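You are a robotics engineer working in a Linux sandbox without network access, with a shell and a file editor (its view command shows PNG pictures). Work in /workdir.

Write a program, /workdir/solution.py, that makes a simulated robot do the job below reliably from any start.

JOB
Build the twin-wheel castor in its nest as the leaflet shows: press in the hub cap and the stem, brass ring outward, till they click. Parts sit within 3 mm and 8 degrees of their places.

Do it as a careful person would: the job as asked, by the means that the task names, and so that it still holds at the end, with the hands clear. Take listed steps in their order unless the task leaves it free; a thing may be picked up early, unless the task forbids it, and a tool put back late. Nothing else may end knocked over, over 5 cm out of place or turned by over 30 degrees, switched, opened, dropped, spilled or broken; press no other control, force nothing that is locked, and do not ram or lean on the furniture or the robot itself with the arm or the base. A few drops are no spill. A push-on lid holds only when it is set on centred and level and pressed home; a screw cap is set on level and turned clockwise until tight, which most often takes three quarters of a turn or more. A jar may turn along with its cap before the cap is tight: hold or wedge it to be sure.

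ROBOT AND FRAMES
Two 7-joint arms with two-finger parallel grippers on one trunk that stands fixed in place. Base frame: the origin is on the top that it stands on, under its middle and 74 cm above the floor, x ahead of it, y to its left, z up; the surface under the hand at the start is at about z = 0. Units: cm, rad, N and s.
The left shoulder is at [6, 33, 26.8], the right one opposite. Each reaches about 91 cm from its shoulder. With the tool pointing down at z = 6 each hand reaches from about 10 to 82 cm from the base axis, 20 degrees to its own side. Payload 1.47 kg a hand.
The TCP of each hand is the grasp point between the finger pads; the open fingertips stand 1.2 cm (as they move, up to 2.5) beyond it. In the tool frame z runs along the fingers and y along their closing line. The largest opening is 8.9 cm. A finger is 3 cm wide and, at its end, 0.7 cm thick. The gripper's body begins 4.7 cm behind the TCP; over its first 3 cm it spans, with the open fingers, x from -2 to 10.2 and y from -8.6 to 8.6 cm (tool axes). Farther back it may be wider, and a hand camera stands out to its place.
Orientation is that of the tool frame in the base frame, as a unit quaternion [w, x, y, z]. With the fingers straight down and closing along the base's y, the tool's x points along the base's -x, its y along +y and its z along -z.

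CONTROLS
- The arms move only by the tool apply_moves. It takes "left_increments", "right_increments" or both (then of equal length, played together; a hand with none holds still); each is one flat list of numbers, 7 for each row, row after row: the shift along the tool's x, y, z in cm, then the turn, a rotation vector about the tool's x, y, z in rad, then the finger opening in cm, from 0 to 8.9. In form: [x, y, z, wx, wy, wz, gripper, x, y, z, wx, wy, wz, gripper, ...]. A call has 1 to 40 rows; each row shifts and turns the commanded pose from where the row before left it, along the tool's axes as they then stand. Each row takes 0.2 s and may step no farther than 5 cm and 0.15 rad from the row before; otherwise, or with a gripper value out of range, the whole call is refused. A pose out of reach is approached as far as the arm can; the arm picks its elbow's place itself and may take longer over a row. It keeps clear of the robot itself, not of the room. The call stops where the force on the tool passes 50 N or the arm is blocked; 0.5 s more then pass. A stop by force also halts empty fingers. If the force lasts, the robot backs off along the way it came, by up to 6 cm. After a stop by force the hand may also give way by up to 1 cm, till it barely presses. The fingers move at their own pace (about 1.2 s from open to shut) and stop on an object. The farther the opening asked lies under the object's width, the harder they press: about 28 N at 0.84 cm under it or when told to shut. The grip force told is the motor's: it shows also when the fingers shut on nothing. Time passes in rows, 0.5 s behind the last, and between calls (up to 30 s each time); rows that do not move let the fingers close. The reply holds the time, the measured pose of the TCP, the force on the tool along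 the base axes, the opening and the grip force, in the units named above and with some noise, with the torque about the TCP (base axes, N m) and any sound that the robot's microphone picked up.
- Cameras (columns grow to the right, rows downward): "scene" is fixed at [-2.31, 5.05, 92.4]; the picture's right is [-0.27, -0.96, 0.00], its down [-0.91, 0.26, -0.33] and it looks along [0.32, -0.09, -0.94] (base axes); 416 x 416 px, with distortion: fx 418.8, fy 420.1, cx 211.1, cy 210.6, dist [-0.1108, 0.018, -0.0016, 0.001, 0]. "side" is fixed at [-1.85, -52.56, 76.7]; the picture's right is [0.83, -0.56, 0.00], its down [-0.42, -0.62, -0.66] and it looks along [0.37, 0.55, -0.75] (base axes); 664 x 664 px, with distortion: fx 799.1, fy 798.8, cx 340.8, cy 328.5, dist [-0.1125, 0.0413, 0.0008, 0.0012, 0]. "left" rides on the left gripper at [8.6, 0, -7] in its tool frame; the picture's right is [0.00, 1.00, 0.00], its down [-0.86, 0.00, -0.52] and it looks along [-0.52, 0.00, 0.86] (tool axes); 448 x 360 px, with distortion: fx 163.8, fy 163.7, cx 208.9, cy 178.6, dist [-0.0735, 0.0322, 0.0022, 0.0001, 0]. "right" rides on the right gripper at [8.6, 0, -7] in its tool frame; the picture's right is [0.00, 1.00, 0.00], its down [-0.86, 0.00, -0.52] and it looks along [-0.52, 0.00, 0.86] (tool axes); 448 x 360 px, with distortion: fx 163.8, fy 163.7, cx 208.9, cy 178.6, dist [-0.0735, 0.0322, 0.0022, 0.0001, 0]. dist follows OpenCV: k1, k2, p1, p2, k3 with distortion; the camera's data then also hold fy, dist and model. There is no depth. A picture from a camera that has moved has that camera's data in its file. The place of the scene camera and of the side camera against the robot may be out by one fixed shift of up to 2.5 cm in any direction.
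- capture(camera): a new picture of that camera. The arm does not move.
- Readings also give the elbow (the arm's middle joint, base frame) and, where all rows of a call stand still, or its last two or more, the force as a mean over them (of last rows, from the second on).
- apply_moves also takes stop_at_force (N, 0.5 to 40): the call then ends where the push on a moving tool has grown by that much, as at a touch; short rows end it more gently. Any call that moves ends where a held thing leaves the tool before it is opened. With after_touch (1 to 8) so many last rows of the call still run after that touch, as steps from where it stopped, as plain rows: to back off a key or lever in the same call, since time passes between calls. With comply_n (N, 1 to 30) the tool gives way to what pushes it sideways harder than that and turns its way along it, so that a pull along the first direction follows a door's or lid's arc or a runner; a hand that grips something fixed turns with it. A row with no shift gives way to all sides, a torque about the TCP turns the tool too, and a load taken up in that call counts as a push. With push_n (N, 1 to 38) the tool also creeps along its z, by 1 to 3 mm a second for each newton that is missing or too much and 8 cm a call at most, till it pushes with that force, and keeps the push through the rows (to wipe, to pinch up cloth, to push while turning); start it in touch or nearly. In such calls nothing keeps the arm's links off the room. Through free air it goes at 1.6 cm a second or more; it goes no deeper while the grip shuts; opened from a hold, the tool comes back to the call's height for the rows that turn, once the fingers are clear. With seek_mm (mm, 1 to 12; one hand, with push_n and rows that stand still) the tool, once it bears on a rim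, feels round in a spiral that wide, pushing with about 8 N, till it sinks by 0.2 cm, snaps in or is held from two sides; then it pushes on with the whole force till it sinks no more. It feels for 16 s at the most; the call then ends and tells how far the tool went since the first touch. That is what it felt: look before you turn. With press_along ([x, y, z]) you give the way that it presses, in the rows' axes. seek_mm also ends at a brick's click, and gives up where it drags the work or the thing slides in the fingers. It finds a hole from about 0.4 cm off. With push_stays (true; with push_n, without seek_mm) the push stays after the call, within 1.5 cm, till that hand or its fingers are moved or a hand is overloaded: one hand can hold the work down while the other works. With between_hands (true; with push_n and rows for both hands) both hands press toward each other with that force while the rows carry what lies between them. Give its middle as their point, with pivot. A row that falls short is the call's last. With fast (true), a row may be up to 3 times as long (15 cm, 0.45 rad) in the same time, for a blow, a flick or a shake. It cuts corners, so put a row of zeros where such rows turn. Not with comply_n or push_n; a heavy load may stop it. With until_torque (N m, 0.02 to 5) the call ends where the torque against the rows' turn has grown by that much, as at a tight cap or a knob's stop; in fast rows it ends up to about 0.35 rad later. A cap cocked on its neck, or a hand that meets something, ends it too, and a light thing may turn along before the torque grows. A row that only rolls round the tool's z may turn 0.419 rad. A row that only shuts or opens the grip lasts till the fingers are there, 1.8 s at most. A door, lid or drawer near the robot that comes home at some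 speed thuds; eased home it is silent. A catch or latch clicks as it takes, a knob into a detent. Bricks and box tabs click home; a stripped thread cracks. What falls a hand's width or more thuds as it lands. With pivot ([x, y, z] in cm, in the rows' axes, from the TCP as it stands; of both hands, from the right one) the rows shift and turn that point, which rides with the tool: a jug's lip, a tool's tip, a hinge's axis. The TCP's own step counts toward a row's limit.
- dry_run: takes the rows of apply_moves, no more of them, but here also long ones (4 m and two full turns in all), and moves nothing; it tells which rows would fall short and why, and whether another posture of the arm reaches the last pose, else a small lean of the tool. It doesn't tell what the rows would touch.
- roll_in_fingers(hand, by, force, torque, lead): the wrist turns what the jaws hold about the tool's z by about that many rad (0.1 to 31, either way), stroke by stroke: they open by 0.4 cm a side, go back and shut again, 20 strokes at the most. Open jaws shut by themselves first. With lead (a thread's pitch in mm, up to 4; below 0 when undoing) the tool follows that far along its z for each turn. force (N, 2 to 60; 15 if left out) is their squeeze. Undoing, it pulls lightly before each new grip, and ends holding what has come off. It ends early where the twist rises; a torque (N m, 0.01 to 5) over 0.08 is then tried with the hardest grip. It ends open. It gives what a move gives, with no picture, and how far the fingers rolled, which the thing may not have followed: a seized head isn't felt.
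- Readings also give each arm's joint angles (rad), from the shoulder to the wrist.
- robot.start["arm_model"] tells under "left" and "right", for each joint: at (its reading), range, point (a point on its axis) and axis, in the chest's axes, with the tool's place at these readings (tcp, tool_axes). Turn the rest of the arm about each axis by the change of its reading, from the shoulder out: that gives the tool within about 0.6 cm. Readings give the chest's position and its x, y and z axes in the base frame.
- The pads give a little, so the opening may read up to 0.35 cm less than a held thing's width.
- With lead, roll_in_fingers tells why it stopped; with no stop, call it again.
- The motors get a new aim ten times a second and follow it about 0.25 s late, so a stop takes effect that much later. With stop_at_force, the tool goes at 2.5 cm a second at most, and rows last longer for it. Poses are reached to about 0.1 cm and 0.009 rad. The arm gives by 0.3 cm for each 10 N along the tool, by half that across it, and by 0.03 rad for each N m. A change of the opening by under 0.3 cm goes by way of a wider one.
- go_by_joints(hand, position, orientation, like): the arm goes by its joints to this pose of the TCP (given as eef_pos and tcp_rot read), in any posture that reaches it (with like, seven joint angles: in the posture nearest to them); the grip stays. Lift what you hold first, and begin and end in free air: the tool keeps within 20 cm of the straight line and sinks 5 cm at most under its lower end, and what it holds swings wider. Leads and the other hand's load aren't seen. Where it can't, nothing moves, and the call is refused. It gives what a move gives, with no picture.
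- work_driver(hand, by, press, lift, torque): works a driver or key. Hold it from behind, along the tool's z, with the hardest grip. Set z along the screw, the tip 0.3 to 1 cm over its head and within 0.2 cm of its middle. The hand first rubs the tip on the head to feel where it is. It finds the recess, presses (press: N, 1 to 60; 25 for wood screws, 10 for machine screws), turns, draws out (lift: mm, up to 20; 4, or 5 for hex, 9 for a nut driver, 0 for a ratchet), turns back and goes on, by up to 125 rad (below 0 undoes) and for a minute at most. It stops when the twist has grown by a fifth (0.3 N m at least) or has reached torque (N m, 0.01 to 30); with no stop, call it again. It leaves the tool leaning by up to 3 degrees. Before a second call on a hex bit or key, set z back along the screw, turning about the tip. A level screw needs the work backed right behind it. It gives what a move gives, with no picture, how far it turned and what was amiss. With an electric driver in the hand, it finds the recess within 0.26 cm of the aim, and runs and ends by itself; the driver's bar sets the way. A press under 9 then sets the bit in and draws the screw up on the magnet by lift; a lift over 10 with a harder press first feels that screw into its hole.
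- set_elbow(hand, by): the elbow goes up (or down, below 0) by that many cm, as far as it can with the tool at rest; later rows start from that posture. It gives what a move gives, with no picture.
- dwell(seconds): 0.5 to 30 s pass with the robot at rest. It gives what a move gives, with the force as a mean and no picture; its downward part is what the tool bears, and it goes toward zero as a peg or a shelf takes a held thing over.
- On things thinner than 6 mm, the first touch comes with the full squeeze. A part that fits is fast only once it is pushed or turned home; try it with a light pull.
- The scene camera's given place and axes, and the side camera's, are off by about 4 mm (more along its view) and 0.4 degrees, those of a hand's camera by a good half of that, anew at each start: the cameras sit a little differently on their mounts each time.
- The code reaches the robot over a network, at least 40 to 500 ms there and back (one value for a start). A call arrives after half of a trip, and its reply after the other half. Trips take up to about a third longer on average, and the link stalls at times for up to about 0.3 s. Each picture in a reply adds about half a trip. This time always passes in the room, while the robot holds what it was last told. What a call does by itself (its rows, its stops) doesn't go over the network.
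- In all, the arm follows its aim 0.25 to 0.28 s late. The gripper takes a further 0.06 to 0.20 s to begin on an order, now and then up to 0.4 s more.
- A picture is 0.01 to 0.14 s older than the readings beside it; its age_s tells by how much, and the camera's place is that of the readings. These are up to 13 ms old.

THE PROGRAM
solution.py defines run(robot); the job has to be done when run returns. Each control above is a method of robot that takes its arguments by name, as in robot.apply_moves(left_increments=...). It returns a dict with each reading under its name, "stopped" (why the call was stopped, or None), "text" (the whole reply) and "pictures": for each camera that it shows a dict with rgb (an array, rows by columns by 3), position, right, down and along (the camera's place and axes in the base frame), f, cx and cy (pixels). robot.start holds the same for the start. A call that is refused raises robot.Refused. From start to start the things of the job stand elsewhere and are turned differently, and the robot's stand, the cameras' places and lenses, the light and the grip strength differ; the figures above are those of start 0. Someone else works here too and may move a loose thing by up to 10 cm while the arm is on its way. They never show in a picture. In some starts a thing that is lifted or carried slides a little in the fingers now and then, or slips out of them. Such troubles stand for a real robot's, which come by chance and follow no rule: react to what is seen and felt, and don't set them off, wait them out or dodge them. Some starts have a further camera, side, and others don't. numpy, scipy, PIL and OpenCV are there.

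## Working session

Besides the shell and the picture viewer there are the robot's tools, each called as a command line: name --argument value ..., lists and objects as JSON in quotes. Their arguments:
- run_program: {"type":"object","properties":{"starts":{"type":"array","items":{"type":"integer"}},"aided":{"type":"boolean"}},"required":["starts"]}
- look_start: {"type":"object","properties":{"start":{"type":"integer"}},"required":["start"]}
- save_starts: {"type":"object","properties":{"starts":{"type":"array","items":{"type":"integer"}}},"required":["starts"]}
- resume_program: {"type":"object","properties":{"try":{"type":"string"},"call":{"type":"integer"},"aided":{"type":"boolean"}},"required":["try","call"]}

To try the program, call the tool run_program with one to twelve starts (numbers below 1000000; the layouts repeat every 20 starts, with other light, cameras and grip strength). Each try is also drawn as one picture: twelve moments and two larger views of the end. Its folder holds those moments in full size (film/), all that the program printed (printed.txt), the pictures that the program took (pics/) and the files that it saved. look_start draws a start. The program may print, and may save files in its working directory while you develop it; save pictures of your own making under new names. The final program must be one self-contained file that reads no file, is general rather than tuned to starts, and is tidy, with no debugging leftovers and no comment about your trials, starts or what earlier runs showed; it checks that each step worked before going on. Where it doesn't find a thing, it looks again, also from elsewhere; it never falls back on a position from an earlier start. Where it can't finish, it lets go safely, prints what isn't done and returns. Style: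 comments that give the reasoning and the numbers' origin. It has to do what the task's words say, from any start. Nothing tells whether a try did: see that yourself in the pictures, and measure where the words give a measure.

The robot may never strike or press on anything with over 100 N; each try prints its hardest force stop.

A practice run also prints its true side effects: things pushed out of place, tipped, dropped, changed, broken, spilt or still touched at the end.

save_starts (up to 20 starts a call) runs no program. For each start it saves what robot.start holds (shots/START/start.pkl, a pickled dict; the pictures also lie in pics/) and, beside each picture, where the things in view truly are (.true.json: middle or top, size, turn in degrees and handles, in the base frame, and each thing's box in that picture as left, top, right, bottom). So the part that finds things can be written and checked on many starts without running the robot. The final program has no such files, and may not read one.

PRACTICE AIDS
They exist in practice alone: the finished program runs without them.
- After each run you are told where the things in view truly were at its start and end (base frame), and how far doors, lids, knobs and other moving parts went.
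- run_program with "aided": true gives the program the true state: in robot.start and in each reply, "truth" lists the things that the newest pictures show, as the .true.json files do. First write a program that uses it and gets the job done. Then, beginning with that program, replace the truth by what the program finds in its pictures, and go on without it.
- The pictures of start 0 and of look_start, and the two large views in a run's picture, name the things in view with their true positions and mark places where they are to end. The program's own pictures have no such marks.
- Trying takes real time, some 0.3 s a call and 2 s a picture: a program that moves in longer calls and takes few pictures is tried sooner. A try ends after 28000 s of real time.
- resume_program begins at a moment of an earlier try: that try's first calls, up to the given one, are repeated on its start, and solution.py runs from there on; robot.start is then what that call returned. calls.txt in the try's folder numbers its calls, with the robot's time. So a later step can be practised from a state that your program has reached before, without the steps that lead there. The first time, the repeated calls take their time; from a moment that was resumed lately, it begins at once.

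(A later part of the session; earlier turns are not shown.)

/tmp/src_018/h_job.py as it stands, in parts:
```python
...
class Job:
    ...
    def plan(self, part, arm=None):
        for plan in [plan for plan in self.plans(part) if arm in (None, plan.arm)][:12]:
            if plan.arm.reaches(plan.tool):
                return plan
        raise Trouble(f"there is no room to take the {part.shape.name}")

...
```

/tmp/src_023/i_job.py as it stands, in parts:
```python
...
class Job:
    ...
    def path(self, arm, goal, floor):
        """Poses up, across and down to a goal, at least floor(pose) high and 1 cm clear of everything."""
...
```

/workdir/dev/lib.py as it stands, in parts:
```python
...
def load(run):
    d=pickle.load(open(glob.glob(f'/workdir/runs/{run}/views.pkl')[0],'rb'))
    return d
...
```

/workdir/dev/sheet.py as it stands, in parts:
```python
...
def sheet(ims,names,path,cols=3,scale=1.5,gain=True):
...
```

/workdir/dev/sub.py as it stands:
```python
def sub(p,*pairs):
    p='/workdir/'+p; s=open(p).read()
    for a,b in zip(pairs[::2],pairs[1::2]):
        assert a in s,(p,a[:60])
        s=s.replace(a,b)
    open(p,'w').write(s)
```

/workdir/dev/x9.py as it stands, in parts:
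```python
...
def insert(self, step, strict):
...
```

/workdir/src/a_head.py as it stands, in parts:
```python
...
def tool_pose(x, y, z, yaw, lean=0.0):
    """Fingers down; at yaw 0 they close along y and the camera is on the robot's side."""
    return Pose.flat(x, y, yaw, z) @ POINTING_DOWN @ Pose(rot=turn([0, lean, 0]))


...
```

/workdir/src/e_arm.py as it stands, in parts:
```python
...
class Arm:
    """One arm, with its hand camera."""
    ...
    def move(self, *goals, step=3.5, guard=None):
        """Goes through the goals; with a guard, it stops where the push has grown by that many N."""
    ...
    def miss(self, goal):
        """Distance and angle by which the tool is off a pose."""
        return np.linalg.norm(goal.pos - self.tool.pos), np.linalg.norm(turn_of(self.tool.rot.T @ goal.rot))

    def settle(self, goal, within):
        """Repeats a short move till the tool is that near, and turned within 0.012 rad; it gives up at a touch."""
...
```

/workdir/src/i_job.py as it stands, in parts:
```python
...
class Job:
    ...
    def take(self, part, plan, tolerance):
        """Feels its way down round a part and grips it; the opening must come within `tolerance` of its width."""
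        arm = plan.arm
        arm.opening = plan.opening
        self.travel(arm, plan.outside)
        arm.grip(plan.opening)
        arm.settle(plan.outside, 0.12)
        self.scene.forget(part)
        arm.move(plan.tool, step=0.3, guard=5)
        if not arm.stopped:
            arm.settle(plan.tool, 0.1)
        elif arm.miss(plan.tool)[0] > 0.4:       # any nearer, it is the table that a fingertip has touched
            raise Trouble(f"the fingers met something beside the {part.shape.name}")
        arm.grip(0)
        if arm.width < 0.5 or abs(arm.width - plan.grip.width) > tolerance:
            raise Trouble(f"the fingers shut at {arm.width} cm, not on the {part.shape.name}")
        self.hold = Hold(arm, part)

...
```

View /workdir/runs/047_start98712/film.png

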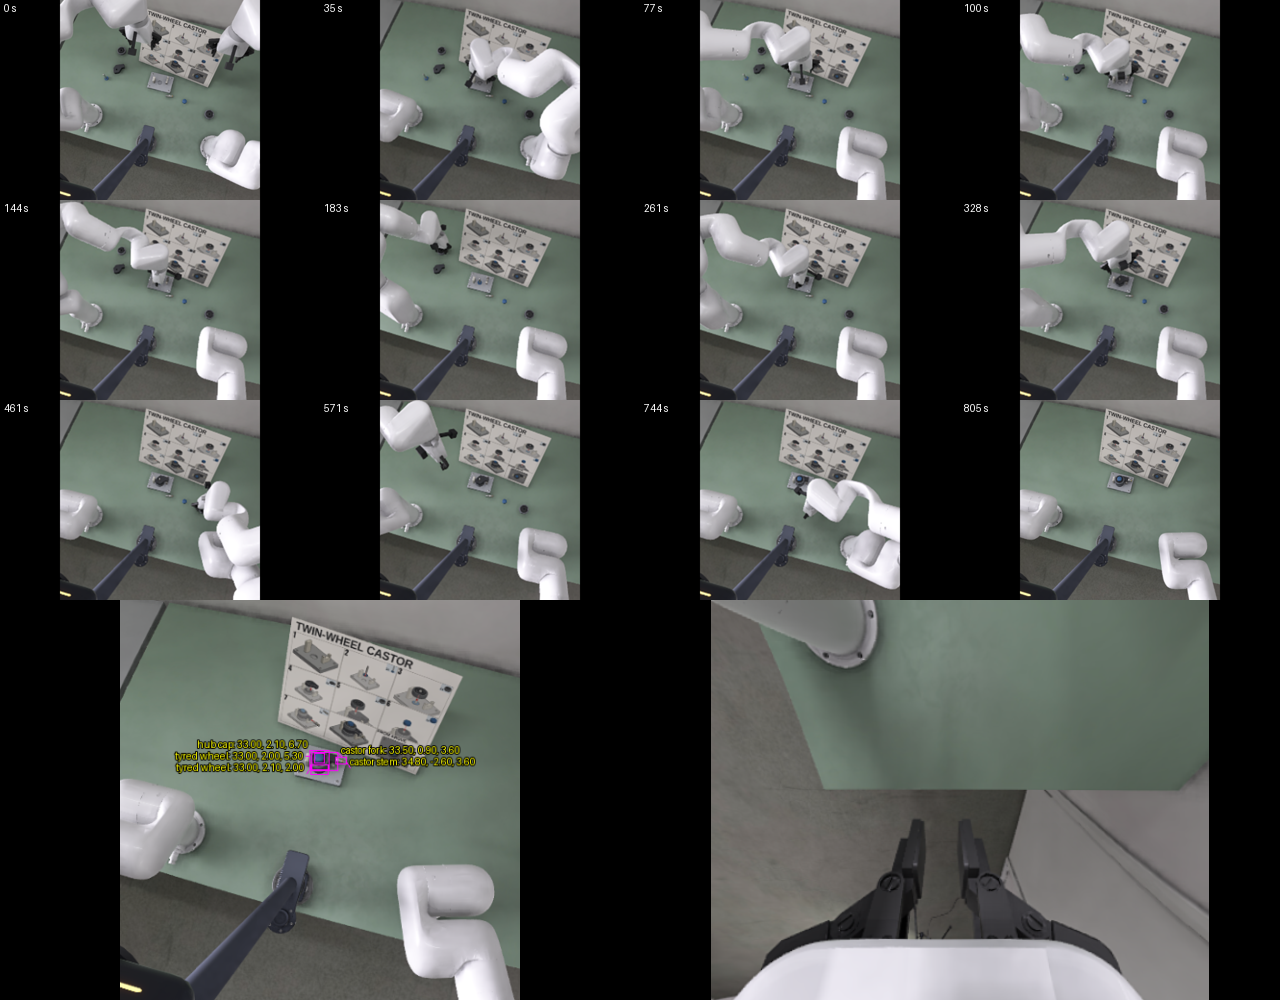

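```bash
cd /workdir; grep capture runs/047_start98712/calls.txt | awk '{printf "%s@%s ", $1,$2}'; echo; ls runs/047_start98712/pics/*.png | xargs -n1 basename | tr '\n' ' '; cat dev/sheet.py | head -30
```

```text
4@7.0 6@9.1 12@31.1 16@35.4 20@41.5 24@47.8 28@52.0 32@58.2 39@78.0 43@82.3 47@88.4 51@94.7 55@99.0 59@105.0 64@114.7 74@129.4 90@162.5 95@170.3 105@186.3 109@191.9 122@220.4 127@225.9 136@239.4 140@244.1 151@265.6 156@272.0 166@286.8 173@295.9 177@302.8 181@308.5 185@315.9 189@320.7 193@329.1 197@335.0 204@347.9 208@364.7 212@370.7 216@376.6 220@382.3 224@397.6 229@403.6 247@433.5 252@438.5 270@473.4 275@478.6 293@508.4 297@515.0 301@520.7 305@528.3 309@536.1 315@548.9 319@557.3 323@563.2 330@586.2 334@592.2 338@598.2 342@604.1 346@619.8 351@625.8 360@640.4 364@645.5 374@663.0 379@668.5 391@686.4 395@690.4 412@714.4 431@748.4 436@753.0 447@767.7 
000_left.png 000_right.png 000_scene.png 000_side.png 005_left.png 007_right.png 015_right.png 020_right.png 025_right.png 030_right.png 034_right.png 039_right.png 049_left.png 054_left.png 059_left.png 064_left.png 068_left.png 073_left.png 080_left.png 092_left.png 112_left.png 117_left.png 129_left.png 133_left.png 148_left.png 154_left.png 164_left.png 168_left.png 181_left.png 186_left.png 197_left.png 205_left.png 209_left.png 214_left.png 218_left.png 222_left.png 227_left.png 231_left.png 239_right.png 243_right.png 248_right.png 252_right.png 256_right.png 261_right.png 266_right.png 285_right.png 291_right.png 310_right.png 315_right.png 334_right.png 339_right.png 343_right.png 347_right.png 351_right.png 358_left.png 362_left.png 366_left.png 374_right.png 378_right.png 382_right.png 387_right.png 391_right.png 396_right.png 406_right.png 410_right.png 420_right.png 425_right.png 438_right.png 442_right.png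 460_right.png 480_right.png 485_right.png 496_right.png import pickle,numpy as np,cv2,sys
from PIL import Image
def sheet(ims,names,path,cols=3,scale=1.5,gain=True):
    out=[]
    for im,n in zip(ims,names):
        im=im.astype(np.float32)
        if gain: im=255*(im/max(120,np.percentile(im,99.5)))**0.8
        im=np.clip(im,0,255).astype(np.uint8)
        im=cv2.resize(im,None,fx=scale,fy=scale,interpolation=cv2.INTER_CUBIC)
        cv2.putText(im,str(n),(4,16),0,0.55,(255,255,0),1)
        out.append(im)
    while len(out)%cols: out.append(out[0]*0)
    Image.fromarray(np.vstack([np.hstack(out[i:i+cols]) for i in range(0,len(out),cols)])).save(path)
```

```bash
cd /workdir; python3 - <<'P'
import sys,json; sys.path.insert(0,'dev')
from sheet import sheet
import numpy as np
from PIL import Image
ns=['239_right','243_right','248_right','252_right','256_right','261_right','266_right','285_right','291_right','310_right','315_right','334_right']
ims=[np.asarray(Image.open(f'runs/047_start98712/pics/{n}.png').convert('RGB')) for n in ns]
for n in ns:
    j=json.load(open(f'runs/047_start98712/pics/{n}.json')); print(n,np.round(j['position'],1),np.round(j['along'],2))
sheet(ims,ns,'v/s98712.png',cols=4,scale=0.9)
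P
sed -n 224,252p runs/047_start98712/calls.txt | tr '\n' ';'
```

```text
239_right [34.5 -8.3 37.1] [-0.39 -0.34 -0.86]
243_right [ 22.9 -32.7  19.1] [ 0.1   0.51 -0.86]
248_right [ 32.8 -27.   19.2] [-0.49  0.16 -0.86]
252_right [ 27.8 -16.4  19.1] [-0.19 -0.48 -0.86]
256_right [ 17.2 -20.1  19.1] [ 0.45 -0.25 -0.85]
261_right [32.9 10.6 19.1] [-0.   -0.52 -0.86]
266_right [ 32.  -20.1  18.2] [-0.44 -0.26 -0.86]
285_right [ 32.8 -22.2  19.2] [-0.5  -0.14 -0.86]
291_right [ 32.9 -22.2  18.2] [-0.5  -0.14 -0.86]
310_right [ 32.8 -22.1  19.2] [-0.5  -0.14 -0.86]
315_right [ 32.8 -22.3  18.2] [-0.5  -0.13 -0.86]
334_right [ 32.7 -22.1  19.2] [-0.5  -0.14 -0.86]
224 397.6 s capture;225 398.5 s dry_run;226 398.8 s dry_run;227 402.1 s apply_moves;228 403.4 s dwell;229 403.6 s capture;230 405.6 s dry_run;231 406.1 s dry_run;232 408.3 s apply_moves;233 409.7 s apply_moves;234 411.5 s apply_moves;235 413.7 s apply_moves;236 416.0 s apply_moves;237 417.0 s apply_moves;238 419.3 s apply_moves;239 421.5 s apply_moves;240 422.9 s apply_moves;241 423.9 s apply_moves;242 426.1 s apply_moves;243 428.6 s apply_moves;244 430.4 s apply_moves;245 431.8 s apply_moves;246 433.1 s dwell;247 433.5 s capture;248 435.1 s dry_run;249 435.4 s dry_run;250 436.8 s apply_moves;251 438.1 s dwell;252 438.5 s capture;
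```

View /workdir/v/s98712.png

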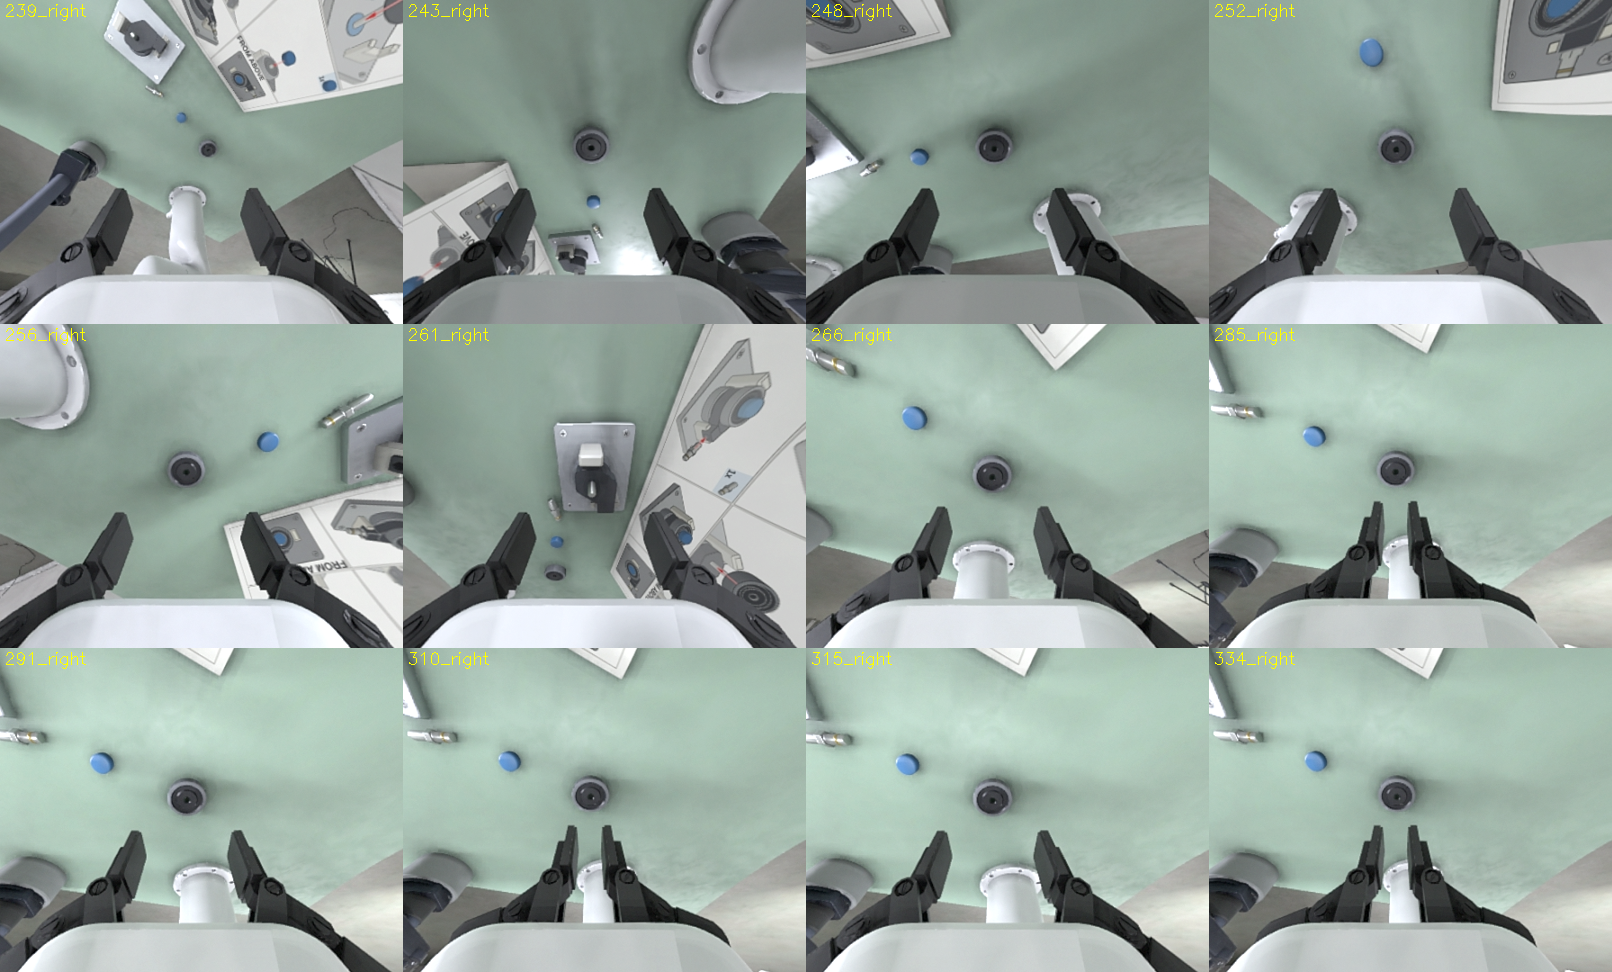

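```bash
cd /workdir; cp solution.py /tmp/final_045.py; cp -r src /tmp/src_045; cat > solution.py <<'P'
def run(robot):
    s=robot.start
    print(s["text"][:900]); print(s["stopped"])
    r=robot.dwell(seconds=0.5); print(r["text"][:900])
P
```

```text
(no output)
```

resume_program --try "047_start98712" --call 242

```text
start 98712: the program ran to its end; ended at 421 s after 1 calls; force stops 0; side effects: none; picture: runs/048_start98712/film.png
truly, at the start (base frame, cm): axle pin middle [28.3, 32.0, 3.0], turned 145.0 degrees; tyred wheel middle [46.9, 29.0, 0.8], turned 166.0 degrees; tyred wheel middle [22.5, -27.8, 0.8], turned 156.0 degrees; castor fork middle [35.3, 26.6, 0.9], turned 105.0 degrees; hub cap middle [26.3, -13.6, 0.6], turned -29.0 degrees; castor stem middle [27.1, -5.1, 0.7], turned 12.0 degrees; leaflet middle [49.8, -4.9, 13.3], turned -98.0 degrees
truly, at the end (base frame, cm): axle pin middle [33.1, 2.0, 3.7], turned 80.0 degrees; tyred wheel middle [33.1, 2.0, 2.0], turned 76.0 degrees; tyred wheel middle [24.1, -23.1, 0.8], turned 158.0 degrees; castor fork middle [33.6, 0.7, 3.7], turned 130.0 degrees; hub cap middle [26.3, -13.6, 0.6], turned -29.0 degrees; castor stem middle [27.1, -5.1, 0.7], turned 12.0 degrees; leaflet middle [49.8, -4.9, 13.3], turned -98.0 degrees
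time_s: 420.0
left_eef_pos: [22.0, 51.97, 29.97]
left_tcp_rot: [0.001, -0.707, 0.708, -0.001]
left_wrist_force: [-0.3, -0.4, -0.2]
left_wrist_torque: [0.01, -0.02, -0.01]
left_width: 8.9
left_finger_force: 0.0
left_joint angles: [-0.021, -0.998, -0.522, 2.466, -0.431, 1.602, -1.909]
left_elbow: [-16.32, 35.35, 46.35]
right_eef_pos: [24.52, -24.58, 4.42]
right_tcp_rot: [0.0, 0.991, 0.13, -0.002]
right_wrist_force: [0.3, 0.8, 0.6]
right_wrist_torque: [0.01, -0.01, -0.02]
right_width: 7.01
right_finger_force: 0.1
right_joint angles: [0.183, -0.607, 0.417, 3.159, 0.426, 0.593, -0.091]
right_elbow: [-6.74, -33.06, 53.8]
right joints allow a turn about the tool's z of: [0.0, -2.967]
chest position: [-0.01, -0.01, 26.8]
chest axes: [[1.0, 0.0, 0.0], [0.0, 1.0, 0.0], [0.0, 0.0, 1.0]]
None
time_s: 421.2
left_eef_pos: [22.0, 51.97, 29.97]
left_tcp_rot: [0.001, -0.707, 0.708, -0.001]
left_wrist_force: [-0.6, -0.1, -0.6]
left_mean force: [0.16, -0.14, -0.1]
left_wrist_torque: [0.05, 0.02, 0.01]
left_width: 8.9
left_finger_force: 0.0
left_joint angles: [-0.021, -0.998, -0.522, 2.466, -0.431, 1.602, -1.909]
left_elbow: [-16.32, 35.35, 46.35]
right_eef_pos: [24.52, -24.58, 4.42]
right_tcp_rot: [0.0, 0.991, 0.13, -0.002]
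right_wrist_force: [0.4, -0.3, -0.5]
right_mean force: [-0.01, -0.19, 0.14]
right_wrist_torque: [-0.02, 0.05, -0.01]
right_width: 7.01
right_finger_force: 0.1
right_joint angles: [0.183, -0.607, 0.417, 3.159, 0.426, 0.593, -0.091]
right_elbow: [-6.74, -33.06, 53.8]
chest position: [-0.01, -0.01, 26.8]
chest axes: [[1.0, 0.0, 0.0], [0.0, 1.0, 0.0], [0.0, 0.0, 1.0]]
```

```bash
cd /workdir; cat > dev/x13.py <<'P'

def run(robot):
    arm = Arm(robot, "right"); arm.opening = 7.0
    def show(t): print(t, arm.tool.pos, round(arm.tool.yaw,2), round(arm.tool.lean,2), arm.joints, arm.stopped, [l for l in arm.text.split("\n") if not l.startswith(("left","right_","chest","time"))])
    print([j["range"] for j in robot.start["arm_model"]["right"]["joints"]] if "arm_model" in robot.start else "")
    show("at")
    yaw = arm.tool.yaw
    for z in (4.0, 4.0, 4.0, 2.5, 1.0):
        goal = tool_pose(24.1, -23.1, z + 0.4, yaw)
        rows = arm.rows([goal], 60.0, 3.0)
        print("  dry", robot.dry_run(right_increments=[float(n) for r in rows for n in r])["text"][:300].replace("\n", " | "))
        arm.move(goal, step=0.3, guard=5); show(z)
P
cat src/[a-y]_*.py dev/x13.py | grep -v "note(\|tag(\|true_" > solution.py; python3 -c "import solution"; rm -rf __pycache__; python3 - <<'P'
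import pickle
s=pickle.load(open('/workdir/shots/0/start.pkl','rb')); print(s['arm_model']['right'])
P
```

```text
{'at': [1.18176, -0.79866, -0.87773, 2.34363, -0.59271, 1.4104, -2.55115], 'range': [[-3.05433, 3.05433], [-2.02458, 2.05949], [-3.05433, 3.05433], [-0.05236, 3.15905], [-3.05433, 3.05433], [-1.65806, 3.10669], [-3.05433, 3.05433]], 'point': [[6.0, -33.0, 0.0], [6.0, -33.0, 0.0], [-1.96, -52.42, 20.45], [2.66, -51.79, 22.85], [34.02, -36.01, 23.73], [34.02, -36.01, 23.73], [40.34, -31.78, 14.03]], 'axis': [[0.0, 0.0, 1.0], [-0.9253, 0.3793, 0.0], [-0.2717, -0.6629, 0.6977], [-0.3875, 0.739, 0.5512], [0.8204, 0.5492, -0.1595], [-0.5563, 0.831, -0.0004], [0.0003, -0.0002, -1.0]], 'slides': [False, False, False, False, False, False, False], 'tcp': [40.34, -31.78, -0.95], 'tool_axes': [[-1.0, 0.0004, -0.0003], [0.0004, 1.0, -0.0002], [0.0003, -0.0002, -1.0]]}
```

resume_program --try "047_start98712" --call 231

```text
start 98712: the program crashed; ended at 400 s after 0 calls; force stops 0; side effects: none; picture: runs/049_start98712/film.png
truly, at the start (base frame, cm): axle pin middle [28.3, 32.0, 3.0], turned 145.0 degrees; tyred wheel middle [46.9, 29.0, 0.8], turned 166.0 degrees; tyred wheel middle [22.5, -27.8, 0.8], turned 156.0 degrees; castor fork middle [35.3, 26.6, 0.9], turned 105.0 degrees; hub cap middle [26.3, -13.6, 0.6], turned -29.0 degrees; castor stem middle [27.1, -5.1, 0.7], turned 12.0 degrees; leaflet middle [49.8, -4.9, 13.3], turned -98.0 degrees
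truly, at the end (base frame, cm): axle pin middle [33.1, 2.0, 3.7], turned 80.0 degrees; tyred wheel middle [33.1, 2.0, 2.0], turned 76.0 degrees; tyred wheel middle [24.1, -23.1, 0.8], turned 158.0 degrees; castor fork middle [33.6, 0.7, 3.7], turned 130.0 degrees; hub cap middle [26.3, -13.6, 0.6], turned -29.0 degrees; castor stem middle [27.1, -5.1, 0.7], turned 12.0 degrees; leaflet middle [49.8, -4.9, 13.3], turned -98.0 degrees
Traceback (most recent call last):
  File "solution.py", line 1837, in run
    print([j["range"] for j in robot.start["arm_model"]["right"]["joints"]] if "arm_model" in robot.start else "")
                               ~~~~~~~~~~~~~~~~~~~~~~~~~~~~~~~~~^^^^^^^^^^
KeyError: 'joints'
```

```bash
cd /workdir; sed -i '/arm_model/d' dev/x13.py; cat src/[a-y]_*.py dev/x13.py | grep -v "note(\|tag(\|true_" > solution.py; python3 -c "import solution"; rm -rf __pycache__
```

```text
(no output)
```

resume_program --try "047_start98712" --call 231

```text
start 98712: the program ran to its end; ended at 413 s after 10 calls; force stops 0; side effects: none; picture: runs/050_start98712/film.png
truly, at the start (base frame, cm): axle pin middle [28.3, 32.0, 3.0], turned 145.0 degrees; tyred wheel middle [46.9, 29.0, 0.8], turned 166.0 degrees; tyred wheel middle [22.5, -27.8, 0.8], turned 156.0 degrees; castor fork middle [35.3, 26.6, 0.9], turned 105.0 degrees; hub cap middle [26.3, -13.6, 0.6], turned -29.0 degrees; castor stem middle [27.1, -5.1, 0.7], turned 12.0 degrees; leaflet middle [49.8, -4.9, 13.3], turned -98.0 degrees
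truly, at the end (base frame, cm): axle pin middle [33.1, 2.0, 3.7], turned 80.0 degrees; tyred wheel middle [33.1, 2.0, 2.0], turned 76.0 degrees; tyred wheel middle [24.1, -23.1, 0.8], turned 158.0 degrees; castor fork middle [33.6, 0.7, 3.7], turned 130.0 degrees; hub cap middle [26.3, -13.6, 0.6], turned -29.0 degrees; castor stem middle [27.1, -5.1, 0.7], turned 12.0 degrees; leaflet middle [49.8, -4.9, 13.3], turned -98.0 degrees
at [ 24.58 -24.52  11.  ] -2.61 0.0 [0.358, -0.902, 0.094, 3.087, 0.089, 0.953, -0.164] None ['every row is in reach']
  dry every row is in reach
4.0 [ 24.13 -23.26   4.29] -2.61 -0.01 [0.374, -0.567, 0.204, 3.159, 0.211, 0.553, -0.164] None ["right joints allow a turn about the tool's z of: [1.047, -3.84]"]
  dry every row is in reach
4.0 [ 24.11 -23.15   4.31] -2.61 -0.01 [0.377, -0.565, 0.206, 3.159, 0.213, 0.553, -0.159] None ["right joints allow a turn about the tool's z of: [0.873, -3.84]"]
  dry every row is in reach
4.0 [ 24.17 -23.18   4.36] -2.62 0.0 [0.34, -0.578, 0.269, 3.161, 0.278, 0.555, -0.197] None ["right joints allow a turn about the tool's z of: [0.698, -3.84]"]
  dry every row is in reach
2.5 [ 24.09 -23.14   2.91] -2.62 0.0 [0.278, -0.482, 0.384, 3.161, 0.398, 0.464, -0.264] None ["right joints allow a turn about the tool's z of: [0.0, -2.793]"]
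  dry every row is in reach
1.0 [ 24.07 -23.15   1.85] -2.62 0.0 [0.279, -0.401, 0.387, 3.161, 0.405, 0.382, -0.269] stopped in row 6 (right hand): the force on the tool changed by as much as was asked; the commanded pose now lies on the row's line, as far along as the tool got ["right joints allow a turn about the tool's z of: [0.0, -2.793]", "stopped in row 6 (right hand): the force on the tool changed by as much as was asked; the commanded pose now lies on the row's line, as far along as the tool got"]
```

```bash
cd /workdir; python3 - <<'P'
import pickle,numpy as np
from scipy.spatial.transform import Rotation as R
m=pickle.load(open('shots/0/start.pkl','rb'))['arm_model']['right']
p=np.array(m['point']); a=np.array(m['axis'])
w=p[3]+R.from_rotvec(a[3]*(3.15905-m['at'][3])).apply(p[5]-p[3])
d=np.linalg.norm(w-p[1]); off=np.linalg.norm((p[6]-p[5])[:2]); back=p[5][2]-m['tcp'][2]
print('shoulder-wrist at the stop',d,'offset',off,'back',back,'sum',d+off)
P
grep -n "has_room\|19\.5\|24, np" src/*.py
```

```text
shoulder-wrist at the stop 13.395438731946752 offset 7.604952333841415 back 24.68 sum 21.00039106578817
src/e_arm.py:119:    def has_room(self, tool):
src/e_arm.py:120:        """Whether the elbow can fold far enough: the wrist, 25 cm behind the TCP, stays 19.5 cm from the shoulder."""
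src/e_arm.py:121:        return np.linalg.norm(tool([0, 0, -25])[:2] - self.shoulder) > 19.5
src/e_arm.py:155:            least = np.minimum(24, np.minimum(radii[0] + run, radii[-1] + run[::-1]))
src/h_grasp.py:48:                    if room > 0.15 and roll < 2.9 and suits and arm.has_room(tool):
src/i_job.py:258:                if (np.linalg.norm(spot[:2] - arm.shoulder) < 55 and arm.has_room(tool)
```

```bash
cd /workdir; python3 - <<'P'
import sys; sys.path.insert(0,'dev')
from sub import sub
sub('src/e_arm.py','''        """Whether the elbow can fold far enough: the wrist, 25 cm behind the TCP, stays 19.5 cm from the shoulder."""
        return np.linalg.norm(tool([0, 0, -25])[:2] - self.shoulder) > 19.5
''','''        """Whether the elbow can fold far enough, which a dry run may grant where a real move falls short.

        By the arm's model, the elbow's stop keeps the wrist, 25 cm behind the TCP, 21 cm from the shoulder.
        """
        return np.linalg.norm(tool([0, 0, -25])[:2] - self.shoulder) > 21.2
''')
sub('src/i_job.py','''            arm.settle(plan.tool, 0.1)
        elif''','''            arm.settle(plan.tool, 0.1)
            arm.setbacks += arm.miss(plan.tool)[0] > 0.4
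        elif''')
P
dev/mk.sh main.py; cat dev/main.py | head -40; cat dev/notes.sh
```

```text
import ok

def note(*a): REC.note(*a)
def tag(t): REC.tag = t; REC.note('=====', t)
_run = run; _init = Job.__init__
def __init__(self, robot): _init(self, robot); REC.arms = list(self.arms)
Job.__init__ = __init__
def run(robot):
    global REC
    REC = Recorder(robot); REC.tag = 'survey'
    try: _run(REC)
    except Exception: print(_tb.format_exc()[-700:])
    REC.save(mounts={a.side: a.mount for a in REC.arms}, nests={a.side: a.nest and (a.nest.pos, a.nest.yaw) for a in REC.arms})

TRUE_NAMES={PIN:'axle pin',WHEEL:'tyred wheel',FORK:'castor fork',CAP:'hub cap',STEM:'castor stem'}
TRUE_MID={PIN:(0,0,2.95),WHEEL:(0,0,0.75),FORK:(0.5,-1.27,0.9),CAP:(0,0,0.55),STEM:(0,0,0.7)}
def true_hold(hold,*more):
    T=[t for t in (REC.truth or []) if t['name']==TRUE_NAMES[hold.shape]]
    if not T: return note('inhand',*more)
    m=(hold.place)(TRUE_MID[hold.shape]); t=min(T,key=lambda t:np.linalg.norm(t['centre']-m))
    note('inhand', hold.shape.name, ((t['centre']-m)@hold.arm.tool.rot).round(2), 'tilt', t['tilt'], *more)
def true_stray(part,n):
    T=[t for t in (REC.truth or []) if t['name']==TRUE_NAMES[part.shape]]
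    m=part.pose(TRUE_MID[part.shape]); t=min(T,key=lambda t:np.linalg.norm(t['centre']-m),default=None)
    note('stray',part.shape.name,'v',len(REC.views)-n,n,'q',round(part.quality,2),m.round(1),'tilt',round(np.degrees(part.tilt[0])),'true',t and (t['centre'],t['tilt']))
#!/bin/sh
cd /workdir/runs; for d in $1*; do echo "== $d"; grep '^#' $d/log.txt | grep -v '=====' | grep -E "${2:-.}" | cut -c3-170; done
```

```bash
cd /workdir; dev/final.sh; md5sum solution.py
```

```text
used once: ['__matmul__', '__add__', '__call__']
undefined: set()
long: [] lines 1835
2ecddf6c4dfa1bc97a3272119f20f664  solution.py
```

run_program --starts '[207,213,202,215,219,212,227,233,222,239,211,210]' --aided false

```text
start 207: the program ran to its end; ended at 527 s after 346 calls; force stops 0; side effects: none; picture: runs/051_start207/film.png
truly, at the start (base frame, cm): axle pin middle [18.6, 10.9, 3.0], turned 27.0 degrees; tyred wheel middle [23.6, 17.8, 0.8], turned 47.0 degrees; tyred wheel middle [22.2, -14.4, 0.8], turned 36.0 degrees; castor fork middle [19.2, 31.0, 0.9], turned 111.0 degrees; hub cap middle [11.6, 11.9, 0.6], turned -65.0 degrees; castor stem middle [27.6, -2.2, 0.7], turned 1.0 degrees; leaflet middle [50.0, -3.0, 13.3], turned -72.0 degrees
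truly, at the end (base frame, cm): axle pin middle [27.9, 7.1, 3.7], turned 11.0 degrees; tyred wheel middle [27.9, 7.1, 2.0], turned 16.0 degrees; tyred wheel middle [27.9, 7.1, 5.3], turned 79.0 degrees; castor fork middle [28.5, 5.9, 3.6], turned 87.0 degrees; hub cap middle [27.9, 7.1, 6.7], turned -68.0 degrees; castor stem middle [29.8, 2.4, 3.6], turned 1.0 degrees
Step 3: the left hand can't get where it has to go.
Step 3: room had to be made to take the fork.
The castor is built.

start 213: the program ran to its end; ended at 516 s after 354 calls; force stops 0; side effects: none; picture: runs/051_start213/film.png
truly, at the start (base frame, cm): axle pin middle [26.1, 6.4, 3.0], turned -156.0 degrees; tyred wheel middle [31.6, 26.1, 0.8], turned 91.0 degrees; tyred wheel middle [12.8, 2.8, 0.8], turned 22.0 degrees; castor fork middle [18.8, 41.3, 0.9], turned 152.0 degrees; hub cap middle [37.2, -14.1, 0.6], turned -68.0 degrees; castor stem middle [36.0, -3.4, 0.7], turned -42.0 degrees; leaflet middle [54.3, 23.4, 13.3], turned -75.0 degrees
truly, at the end (base frame, cm): axle pin middle [28.0, 17.1, 3.7], turned 165.0 degrees; tyred wheel middle [28.0, 17.0, 5.3], turned 99.0 degrees; tyred wheel middle [28.0, 17.1, 2.0], turned 73.0 degrees; castor fork middle [28.5, 15.9, 3.6], turned 97.0 degrees; hub cap middle [28.0, 17.1, 6.7], turned 12.0 degrees; castor stem middle [29.7, 12.4, 3.6], turned 0.0 degrees
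Step 3: room had to be made to take the fork.
Step 5: the fingers shut at 0.0 cm, not on the hub cap.
The castor is built.

start 202: the program ran to its end; ended at 621 s after 410 calls; force stops 0; side effects: none; picture: runs/051_start202/film.png
truly, at the start (base frame, cm): axle pin middle [16.7, 4.3, 3.0], turned 138.0 degrees; tyred wheel middle [33.8, 18.2, 0.8], turned 133.0 degrees; tyred wheel middle [10.5, -9.8, 0.8], turned -178.0 degrees; castor fork middle [17.0, 17.7, 0.9], turned 117.0 degrees; hub cap middle [21.6, -13.7, 0.6], turned 59.0 degrees; castor stem middle [10.0, -18.5, 0.7], turned -33.0 degrees; leaflet middle [49.8, -8.5, 13.3], turned -87.0 degrees
truly, at the end (base frame, cm): axle pin middle [22.9, -2.9, 3.7], turned 102.0 degrees; tyred wheel middle [22.9, -2.9, 2.0], turned 37.0 degrees; tyred wheel middle [22.9, -3.0, 5.3], turned -169.0 degrees; castor fork middle [23.4, -4.1, 3.6], turned 100.0 degrees; hub cap middle [22.9, -2.9, 6.7], turned -23.0 degrees; castor stem middle [24.7, -7.6, 3.6], turned 0.0 degrees; armrest sleeve middle [36.4, 87.5, 8.1], turned -87.0 degrees
Step 5: the hub cap didn't click.
Step 6: room had to be made to take the stem.
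The castor is built.

start 215: the program ran to its end; ended at 400 s after 255 calls; force stops 0; side effects: none; picture: runs/051_start215/film.png
truly, at the start (base frame, cm): axle pin middle [10.2, 11.9, 3.0], turned -68.0 degrees; tyred wheel middle [25.3, 5.5, 0.8], turned -90.0 degrees; tyred wheel middle [15.5, -8.3, 0.8], turned 99.0 degrees; castor fork middle [24.3, 17.5, 0.9], turned 151.0 degrees; hub cap middle [22.7, -6.6, 0.6], turned -80.0 degrees; castor stem middle [29.3, -7.5, 0.7], turned -34.0 degrees; leaflet middle [53.8, -9.2, 13.3], turned -77.0 degrees
truly, at the end (base frame, cm): axle pin middle [33.0, 2.1, 3.7], turned -83.0 degrees; tyred wheel middle [32.9, 2.0, 2.0], turned -178.0 degrees; tyred wheel middle [33.0, 2.0, 5.3], turned 114.0 degrees; castor fork middle [33.4, 0.9, 3.6], turned 97.0 degrees; hub cap middle [33.0, 2.1, 6.7], turned -50.0 degrees; castor stem middle [34.7, -2.6, 3.6], turned 0.0 degrees
The castor is built.

start 219: the program ran to its end; ended at 437 s after 268 calls; force stops 0; side effects: none; picture: runs/051_start219/film.png
truly, at the start (base frame, cm): axle pin middle [16.9, 29.6, 3.0], turned 43.0 degrees; tyred wheel middle [20.5, 6.7, 0.8], turned 31.0 degrees; tyred wheel middle [11.3, 0.2, 0.8], turned -128.0 degrees; castor fork middle [28.6, 21.9, 0.9], turned 158.0 degrees; hub cap middle [13.1, 17.9, 0.6], turned -132.0 degrees; castor stem middle [27.9, -3.2, 0.7], turned -14.0 degrees; leaflet middle [47.2, 2.5, 13.3], turned -95.0 degrees
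truly, at the end (base frame, cm): axle pin middle [28.0, 7.1, 3.7], turned -12.0 degrees; tyred wheel middle [28.0, 7.1, 5.3], turned -57.0 degrees; tyred wheel middle [28.0, 7.1, 2.0], turned 146.0 degrees; castor fork middle [28.4, 5.9, 3.6], turned 96.0 degrees; hub cap middle [28.0, 7.1, 6.7], turned -117.0 degrees; castor stem middle [29.7, 2.4, 3.6], turned 0.0 degrees
The castor is built.

start 212: the program ran to its end; ended at 395 s after 264 calls; force stops 0; side effects: none; picture: runs/051_start212/film.png
truly, at the start (base frame, cm): axle pin middle [28.3, 32.0, 3.0], turned 145.0 degrees; tyred wheel middle [46.9, 29.0, 0.8], turned 166.0 degrees; tyred wheel middle [22.5, -27.8, 0.8], turned 156.0 degrees; castor fork middle [35.3, 26.6, 0.9], turned 105.0 degrees; hub cap middle [26.3, -13.6, 0.6], turned -29.0 degrees; castor stem middle [27.1, -5.1, 0.7], turned 12.0 degrees; leaflet middle [49.8, -4.9, 13.3], turned -98.0 degrees
truly, at the end (base frame, cm): axle pin middle [32.9, 2.1, 3.7], turned 80.0 degrees; tyred wheel middle [32.9, 2.1, 2.0], turned 73.0 degrees; tyred wheel middle [32.9, 2.1, 5.3], turned 145.0 degrees; castor fork middle [33.4, 0.9, 3.6], turned 99.0 degrees; hub cap middle [32.9, 2.1, 6.7], turned 10.0 degrees; castor stem middle [34.8, -2.6, 3.6], turned 1.0 degrees
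The castor is built.

start 227: the program ran to its end; ended at 327 s after 375 calls; force stops 0; side effects: none; picture: runs/051_start227/film.png
truly, at the start (base frame, cm): axle pin middle [18.6, 10.9, 3.0], turned 27.0 degrees; tyred wheel middle [23.6, 17.8, 0.8], turned 47.0 degrees; tyred wheel middle [22.2, -14.4, 0.8], turned 36.0 degrees; castor fork middle [19.2, 31.0, 0.9], turned 111.0 degrees; hub cap middle [11.6, 11.9, 0.6], turned -65.0 degrees; castor stem middle [27.6, -2.2, 0.7], turned 1.0 degrees; leaflet middle [50.0, -3.0, 13.3], turned -72.0 degrees
truly, at the end (base frame, cm): axle pin middle [28.0, 6.9, 3.7], turned -3.0 degrees; tyred wheel middle [28.0, 6.9, 2.0], turned 2.0 degrees; tyred wheel middle [22.2, -14.4, 0.8], turned 36.0 degrees; castor fork middle [19.2, 31.0, 0.9], turned 111.0 degrees; hub cap middle [11.6, 11.9, 0.6], turned -65.0 degrees; castor stem middle [27.6, -2.2, 0.7], turned 1.0 degrees; leaflet middle [50.0, -3.0, 13.3], turned -72.0 degrees
Step 3: the left hand can't be drawn back.
Step 3: the left hand can't be drawn back.
Step 3: the left hand can't be drawn back.
Step 3: the left hand can't be drawn back.
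Step 3: the left hand can't be drawn back.
Step 3: the left hand can't be drawn back.
Step 3: the left hand can't be drawn back.
Step 3: the left hand can't be drawn back.
Step 3: the left hand can't be drawn back.
Step 3: the left hand can't be drawn back.
Step 3: the left hand can't be drawn back.
Step 3: the left hand can't be drawn back.
While drawing back: the left hand can't be drawn back.
Not put in: fork, wheel, hub cap, stem.

start 233: the program ran to its end; ended at 553 s after 346 calls; force stops 0; side effects: none; picture: runs/051_start233/film.png
truly, at the start (base frame, cm): axle pin middle [26.1, 6.4, 3.0], turned -156.0 degrees; tyred wheel middle [31.6, 26.1, 0.8], turned 91.0 degrees; tyred wheel middle [12.8, 2.8, 0.8], turned 22.0 degrees; castor fork middle [18.8, 41.3, 0.9], turned 152.0 degrees; hub cap middle [37.2, -14.1, 0.6], turned -68.0 degrees; castor stem middle [36.0, -3.4, 0.7], turned -42.0 degrees; leaflet middle [54.3, 23.4, 13.3], turned -75.0 degrees
truly, at the end (base frame, cm): axle pin middle [28.0, 17.1, 3.7], turned 158.0 degrees; tyred wheel middle [28.0, 17.0, 5.3], turned 91.0 degrees; tyred wheel middle [28.0, 17.0, 2.0], turned -112.0 degrees; castor fork middle [28.5, 15.8, 3.6], turned 97.0 degrees; hub cap middle [28.0, 17.1, 6.7], turned -10.0 degrees; castor stem middle [29.7, 12.4, 3.6], turned 0.0 degrees
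Step 3: room had to be made to take the fork.
The castor is built.

start 222: the program ran to its end; ended at 424 s after 274 calls; force stops 0; side effects: none; picture: runs/051_start222/film.png
truly, at the start (base frame, cm): axle pin middle [16.7, 4.3, 3.0], turned 138.0 degrees; tyred wheel middle [33.8, 18.2, 0.8], turned 133.0 degrees; tyred wheel middle [10.5, -9.8, 0.8], turned -178.0 degrees; castor fork middle [17.0, 17.7, 0.9], turned 117.0 degrees; hub cap middle [21.6, -13.7, 0.6], turned 59.0 degrees; castor stem middle [10.0, -18.5, 0.7], turned -33.0 degrees; leaflet middle [49.8, -8.5, 13.3], turned -87.0 degrees
truly, at the end (base frame, cm): axle pin middle [22.9, -2.9, 3.7], turned 101.0 degrees; tyred wheel middle [22.9, -2.9, 2.0], turned 37.0 degrees; tyred wheel middle [22.9, -2.9, 5.3], turned -169.0 degrees; castor fork middle [23.4, -4.1, 3.6], turned 105.0 degrees; hub cap middle [22.9, -2.9, 6.7], turned 68.0 degrees; castor stem middle [24.7, -7.6, 3.6], turned 0.0 degrees; armrest sleeve middle [36.4, 87.5, 8.1], turned -87.0 degrees
Step 6: room had to be made to take the stem.
The castor is built.

start 239: the program ran to its end; ended at 438 s after 303 calls; force stops 0; side effects: none; picture: runs/051_start239/film.png
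truly, at the start (base frame, cm): axle pin middle [16.9, 29.6, 3.0], turned 43.0 degrees; tyred wheel middle [20.5, 6.7, 0.8], turned 31.0 degrees; tyred wheel middle [11.3, 0.2, 0.8], turned -128.0 degrees; castor fork middle [28.6, 21.9, 0.9], turned 158.0 degrees; hub cap middle [13.1, 17.9, 0.6], turned -132.0 degrees; castor stem middle [27.9, -3.2, 0.7], turned -14.0 degrees; leaflet middle [47.2, 2.6, 13.3], turned -95.0 degrees
truly, at the end (base frame, cm): axle pin middle [28.0, 7.1, 3.7], turned -15.0 degrees; tyred wheel middle [27.9, 7.1, 2.0], turned -58.0 degrees; tyred wheel middle [28.0, 7.1, 5.3], turned -35.0 degrees; castor fork middle [28.4, 5.9, 3.6], turned 96.0 degrees; hub cap middle [28.0, 7.1, 6.7], turned -117.0 degrees; castor stem middle [29.7, 2.4, 3.6], turned 0.0 degrees
Step 2: the fingers shut at 0.0 cm, not on the wheel.
Step 6: the fingers shut at 1.6 cm, not on the stem.
The castor is built.

start 211: the program ran to its end; ended at 402 s after 286 calls; force stops 0; side effects: none; picture: runs/051_start211/film.png
truly, at the start (base frame, cm): axle pin middle [36.3, 22.2, 3.0], turned -164.0 degrees; tyred wheel middle [13.9, 7.7, 0.8], turned -115.0 degrees; tyred wheel middle [21.4, -29.6, 0.8], turned -90.0 degrees; castor fork middle [28.6, 12.4, 0.9], turned 79.0 degrees; hub cap middle [19.1, -10.3, 0.6], turned -63.0 degrees; castor stem middle [31.7, -7.4, 0.7], turned -38.0 degrees; leaflet middle [51.5, 8.7, 13.3], turned -91.0 degrees
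truly, at the end (base frame, cm): axle pin middle [27.9, 2.1, 3.7], turned 137.0 degrees; tyred wheel middle [27.9, 2.1, 2.0], turned -129.0 degrees; tyred wheel middle [27.9, 2.1, 5.3], turned -59.0 degrees; castor fork middle [28.4, 0.9, 3.6], turned 98.0 degrees; hub cap middle [27.9, 2.1, 6.7], turned -3.0 degrees; castor stem middle [29.8, -2.6, 3.6], turned 1.0 degrees
The castor is built.

start 210: the program ran to its end; ended at 430 s after 299 calls; force stops 0; side effects: none; picture: runs/051_start210/film.png
truly, at the start (base frame, cm): axle pin middle [40.7, 9.2, 3.0], turned 161.0 degrees; tyred wheel middle [42.8, -4.3, 0.8], turned -80.0 degrees; tyred wheel middle [15.8, -7.3, 0.8], turned -128.0 degrees; castor fork middle [29.5, 15.2, 0.9], turned 156.0 degrees; hub cap middle [41.7, -14.0, 0.6], turned 4.0 degrees; castor stem middle [32.8, -23.8, 0.7], turned -9.0 degrees; leaflet middle [59.7, -5.7, 13.3], turned -91.0 degrees
truly, at the end (base frame, cm): axle pin middle [33.0, -7.9, 3.7], turned 101.0 degrees; tyred wheel middle [33.0, -7.9, 5.3], turned -159.0 degrees; tyred wheel middle [33.0, -7.9, 2.0], turned -127.0 degrees; castor fork middle [33.4, -9.1, 3.6], turned 97.0 degrees; hub cap middle [33.0, -7.9, 6.7], turned 96.0 degrees; castor stem middle [34.7, -12.6, 3.6], turned 0.0 degrees
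Step 4: the fingers shut at 0.02 cm, not on the wheel.
The castor is built.
```

View /workdir/runs/051_start227/film.png

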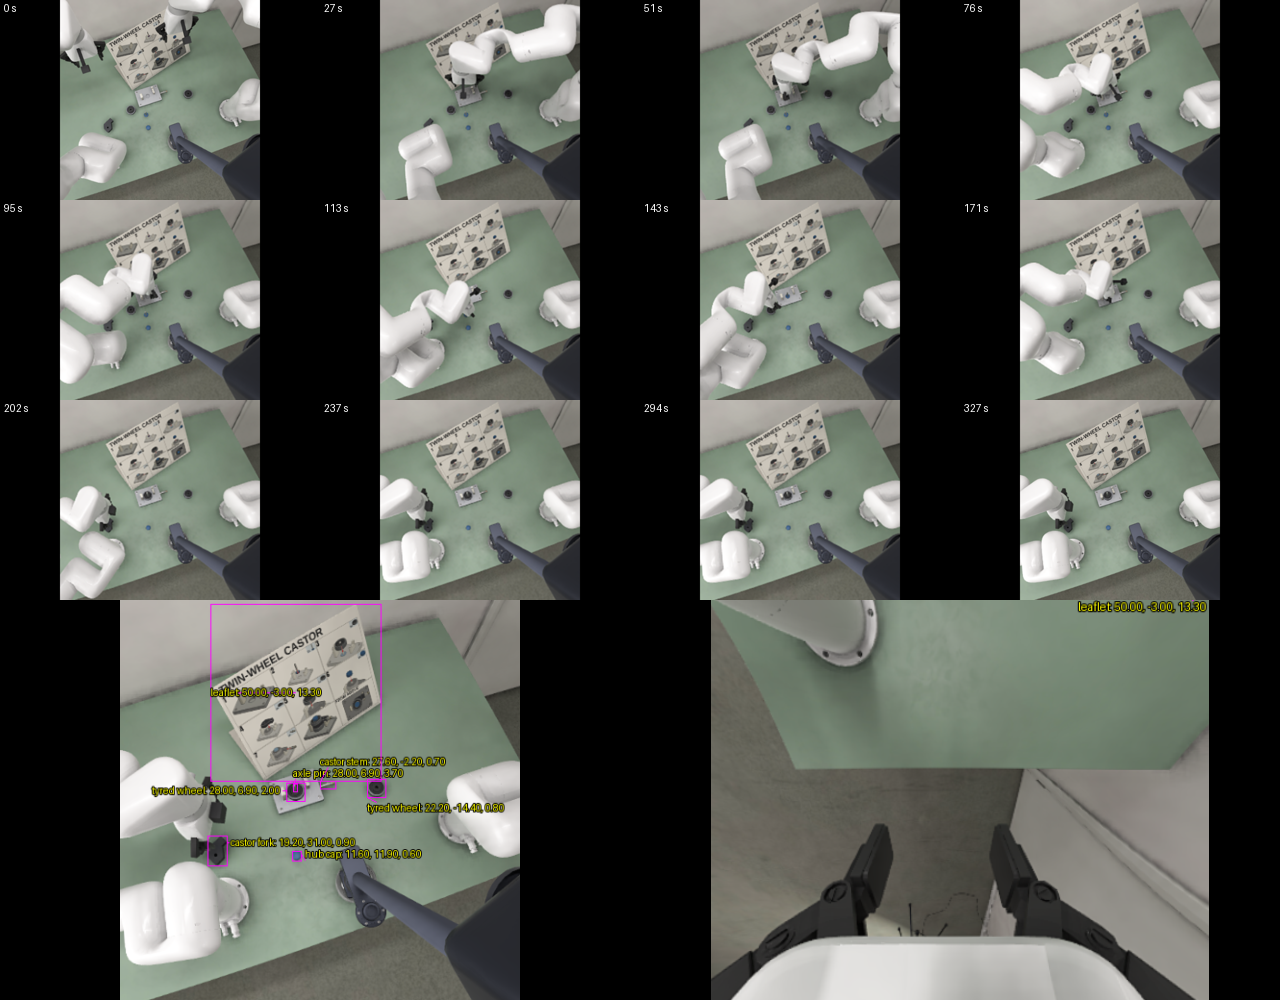

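```bash
cd /workdir; awk '{printf "%s@%s:%s ", $1,$2,substr($4,1,3) ($5?"!"$5$6$7$8$9$10$11$12:"")} NR>190{exit}' runs/051_start227/calls.txt | tr ' ' '\n' | sed -n 95,190p | tr '\n' ' '; echo; tail -12 runs/051_start227/calls.txt; ls runs/051_start227/pics/*.png | xargs -n1 basename | tail -8 | tr '\n' ' '
```

```text
95@152.6:app 96@153.8:dwe 97@153.9:cap 98@154.5:dry 99@155.7:app 100@156.9:dwe 101@157.1:cap 102@157.8:dry 103@160.1:app 104@161.8:app 105@162.7:app 106@171.4:app 107@175.9:app 108@177.6:app 109@178.9:app 110@179.1:dry 111@180.4:app 112@181.6:dwe 113@181.7:cap 114@182.3:dry 115@188.4:app 116@188.8:dry 117@188.9:dry 118@189.1:dry 119@189.4:dry 120@191.0:app 121@191.3:dry 122@198.7:app 123@199.9:dwe 124@200.1:cap 125@201.8:dry 126@202.0:dry 127@202.2:dry 128@203.9:app 129@205.2:app 130@207.2:app 131@208.1:app 132@209.2:dwe 133@209.4:cap 134@211.6:dry 135@211.7:dry 136@211.9:dry 137@212.8:app 138@214.1:app 139@215.0:app 140@215.9:app 141@217.0:dwe 142@217.2:cap 143@219.6:dry 144@219.8:dry 145@220.0:dry 146@220.9:app 147@222.2:app 148@223.1:app 149@224.0:app 150@225.2:dwe 151@225.3:cap 152@227.8:dry 153@228.0:dry 154@228.2:dry 155@229.0:app 156@230.4:app 157@231.2:app 158@232.1:app 159@233.3:dwe 160@233.5:cap 161@235.5:dry 162@235.6:dry 163@235.8:dry 164@236.1:dry 165@236.3:dry 166@236.5:dry 167@236.8:dry 168@237.0:dry 169@237.2:dry 170@237.6:dry 171@237.8:dry 172@238.0:dry 173@238.3:dry 174@238.4:dry 175@238.6:dry 176@238.9:dry 177@239.1:dry 178@239.3:dry 179@239.6:dry 180@239.8:dry 181@240.0:dry 182@240.8:app 183@242.2:app 184@243.0:app 185@243.9:app 186@245.2:dwe 187@245.4:cap 188@247.3:dry 189@247.5:dry 190@247.7:dry 
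364 323.4 s dry_run
365 323.7 s dry_run
366 323.9 s dry_run
367 324.1 s dry_run
368 324.4 s dry_run
369 324.6 s dry_run
370 324.8 s dry_run
371 325.7 s apply_moves
372 326.0 s dry_run
373 326.2 s dry_run
374 326.4 s dry_run
375 327.3 s apply_moves
188_left.png 216_left.png 244_left.png 272_left.png 300_left.png 328_left.png 355_left.png 383_left.png 
```

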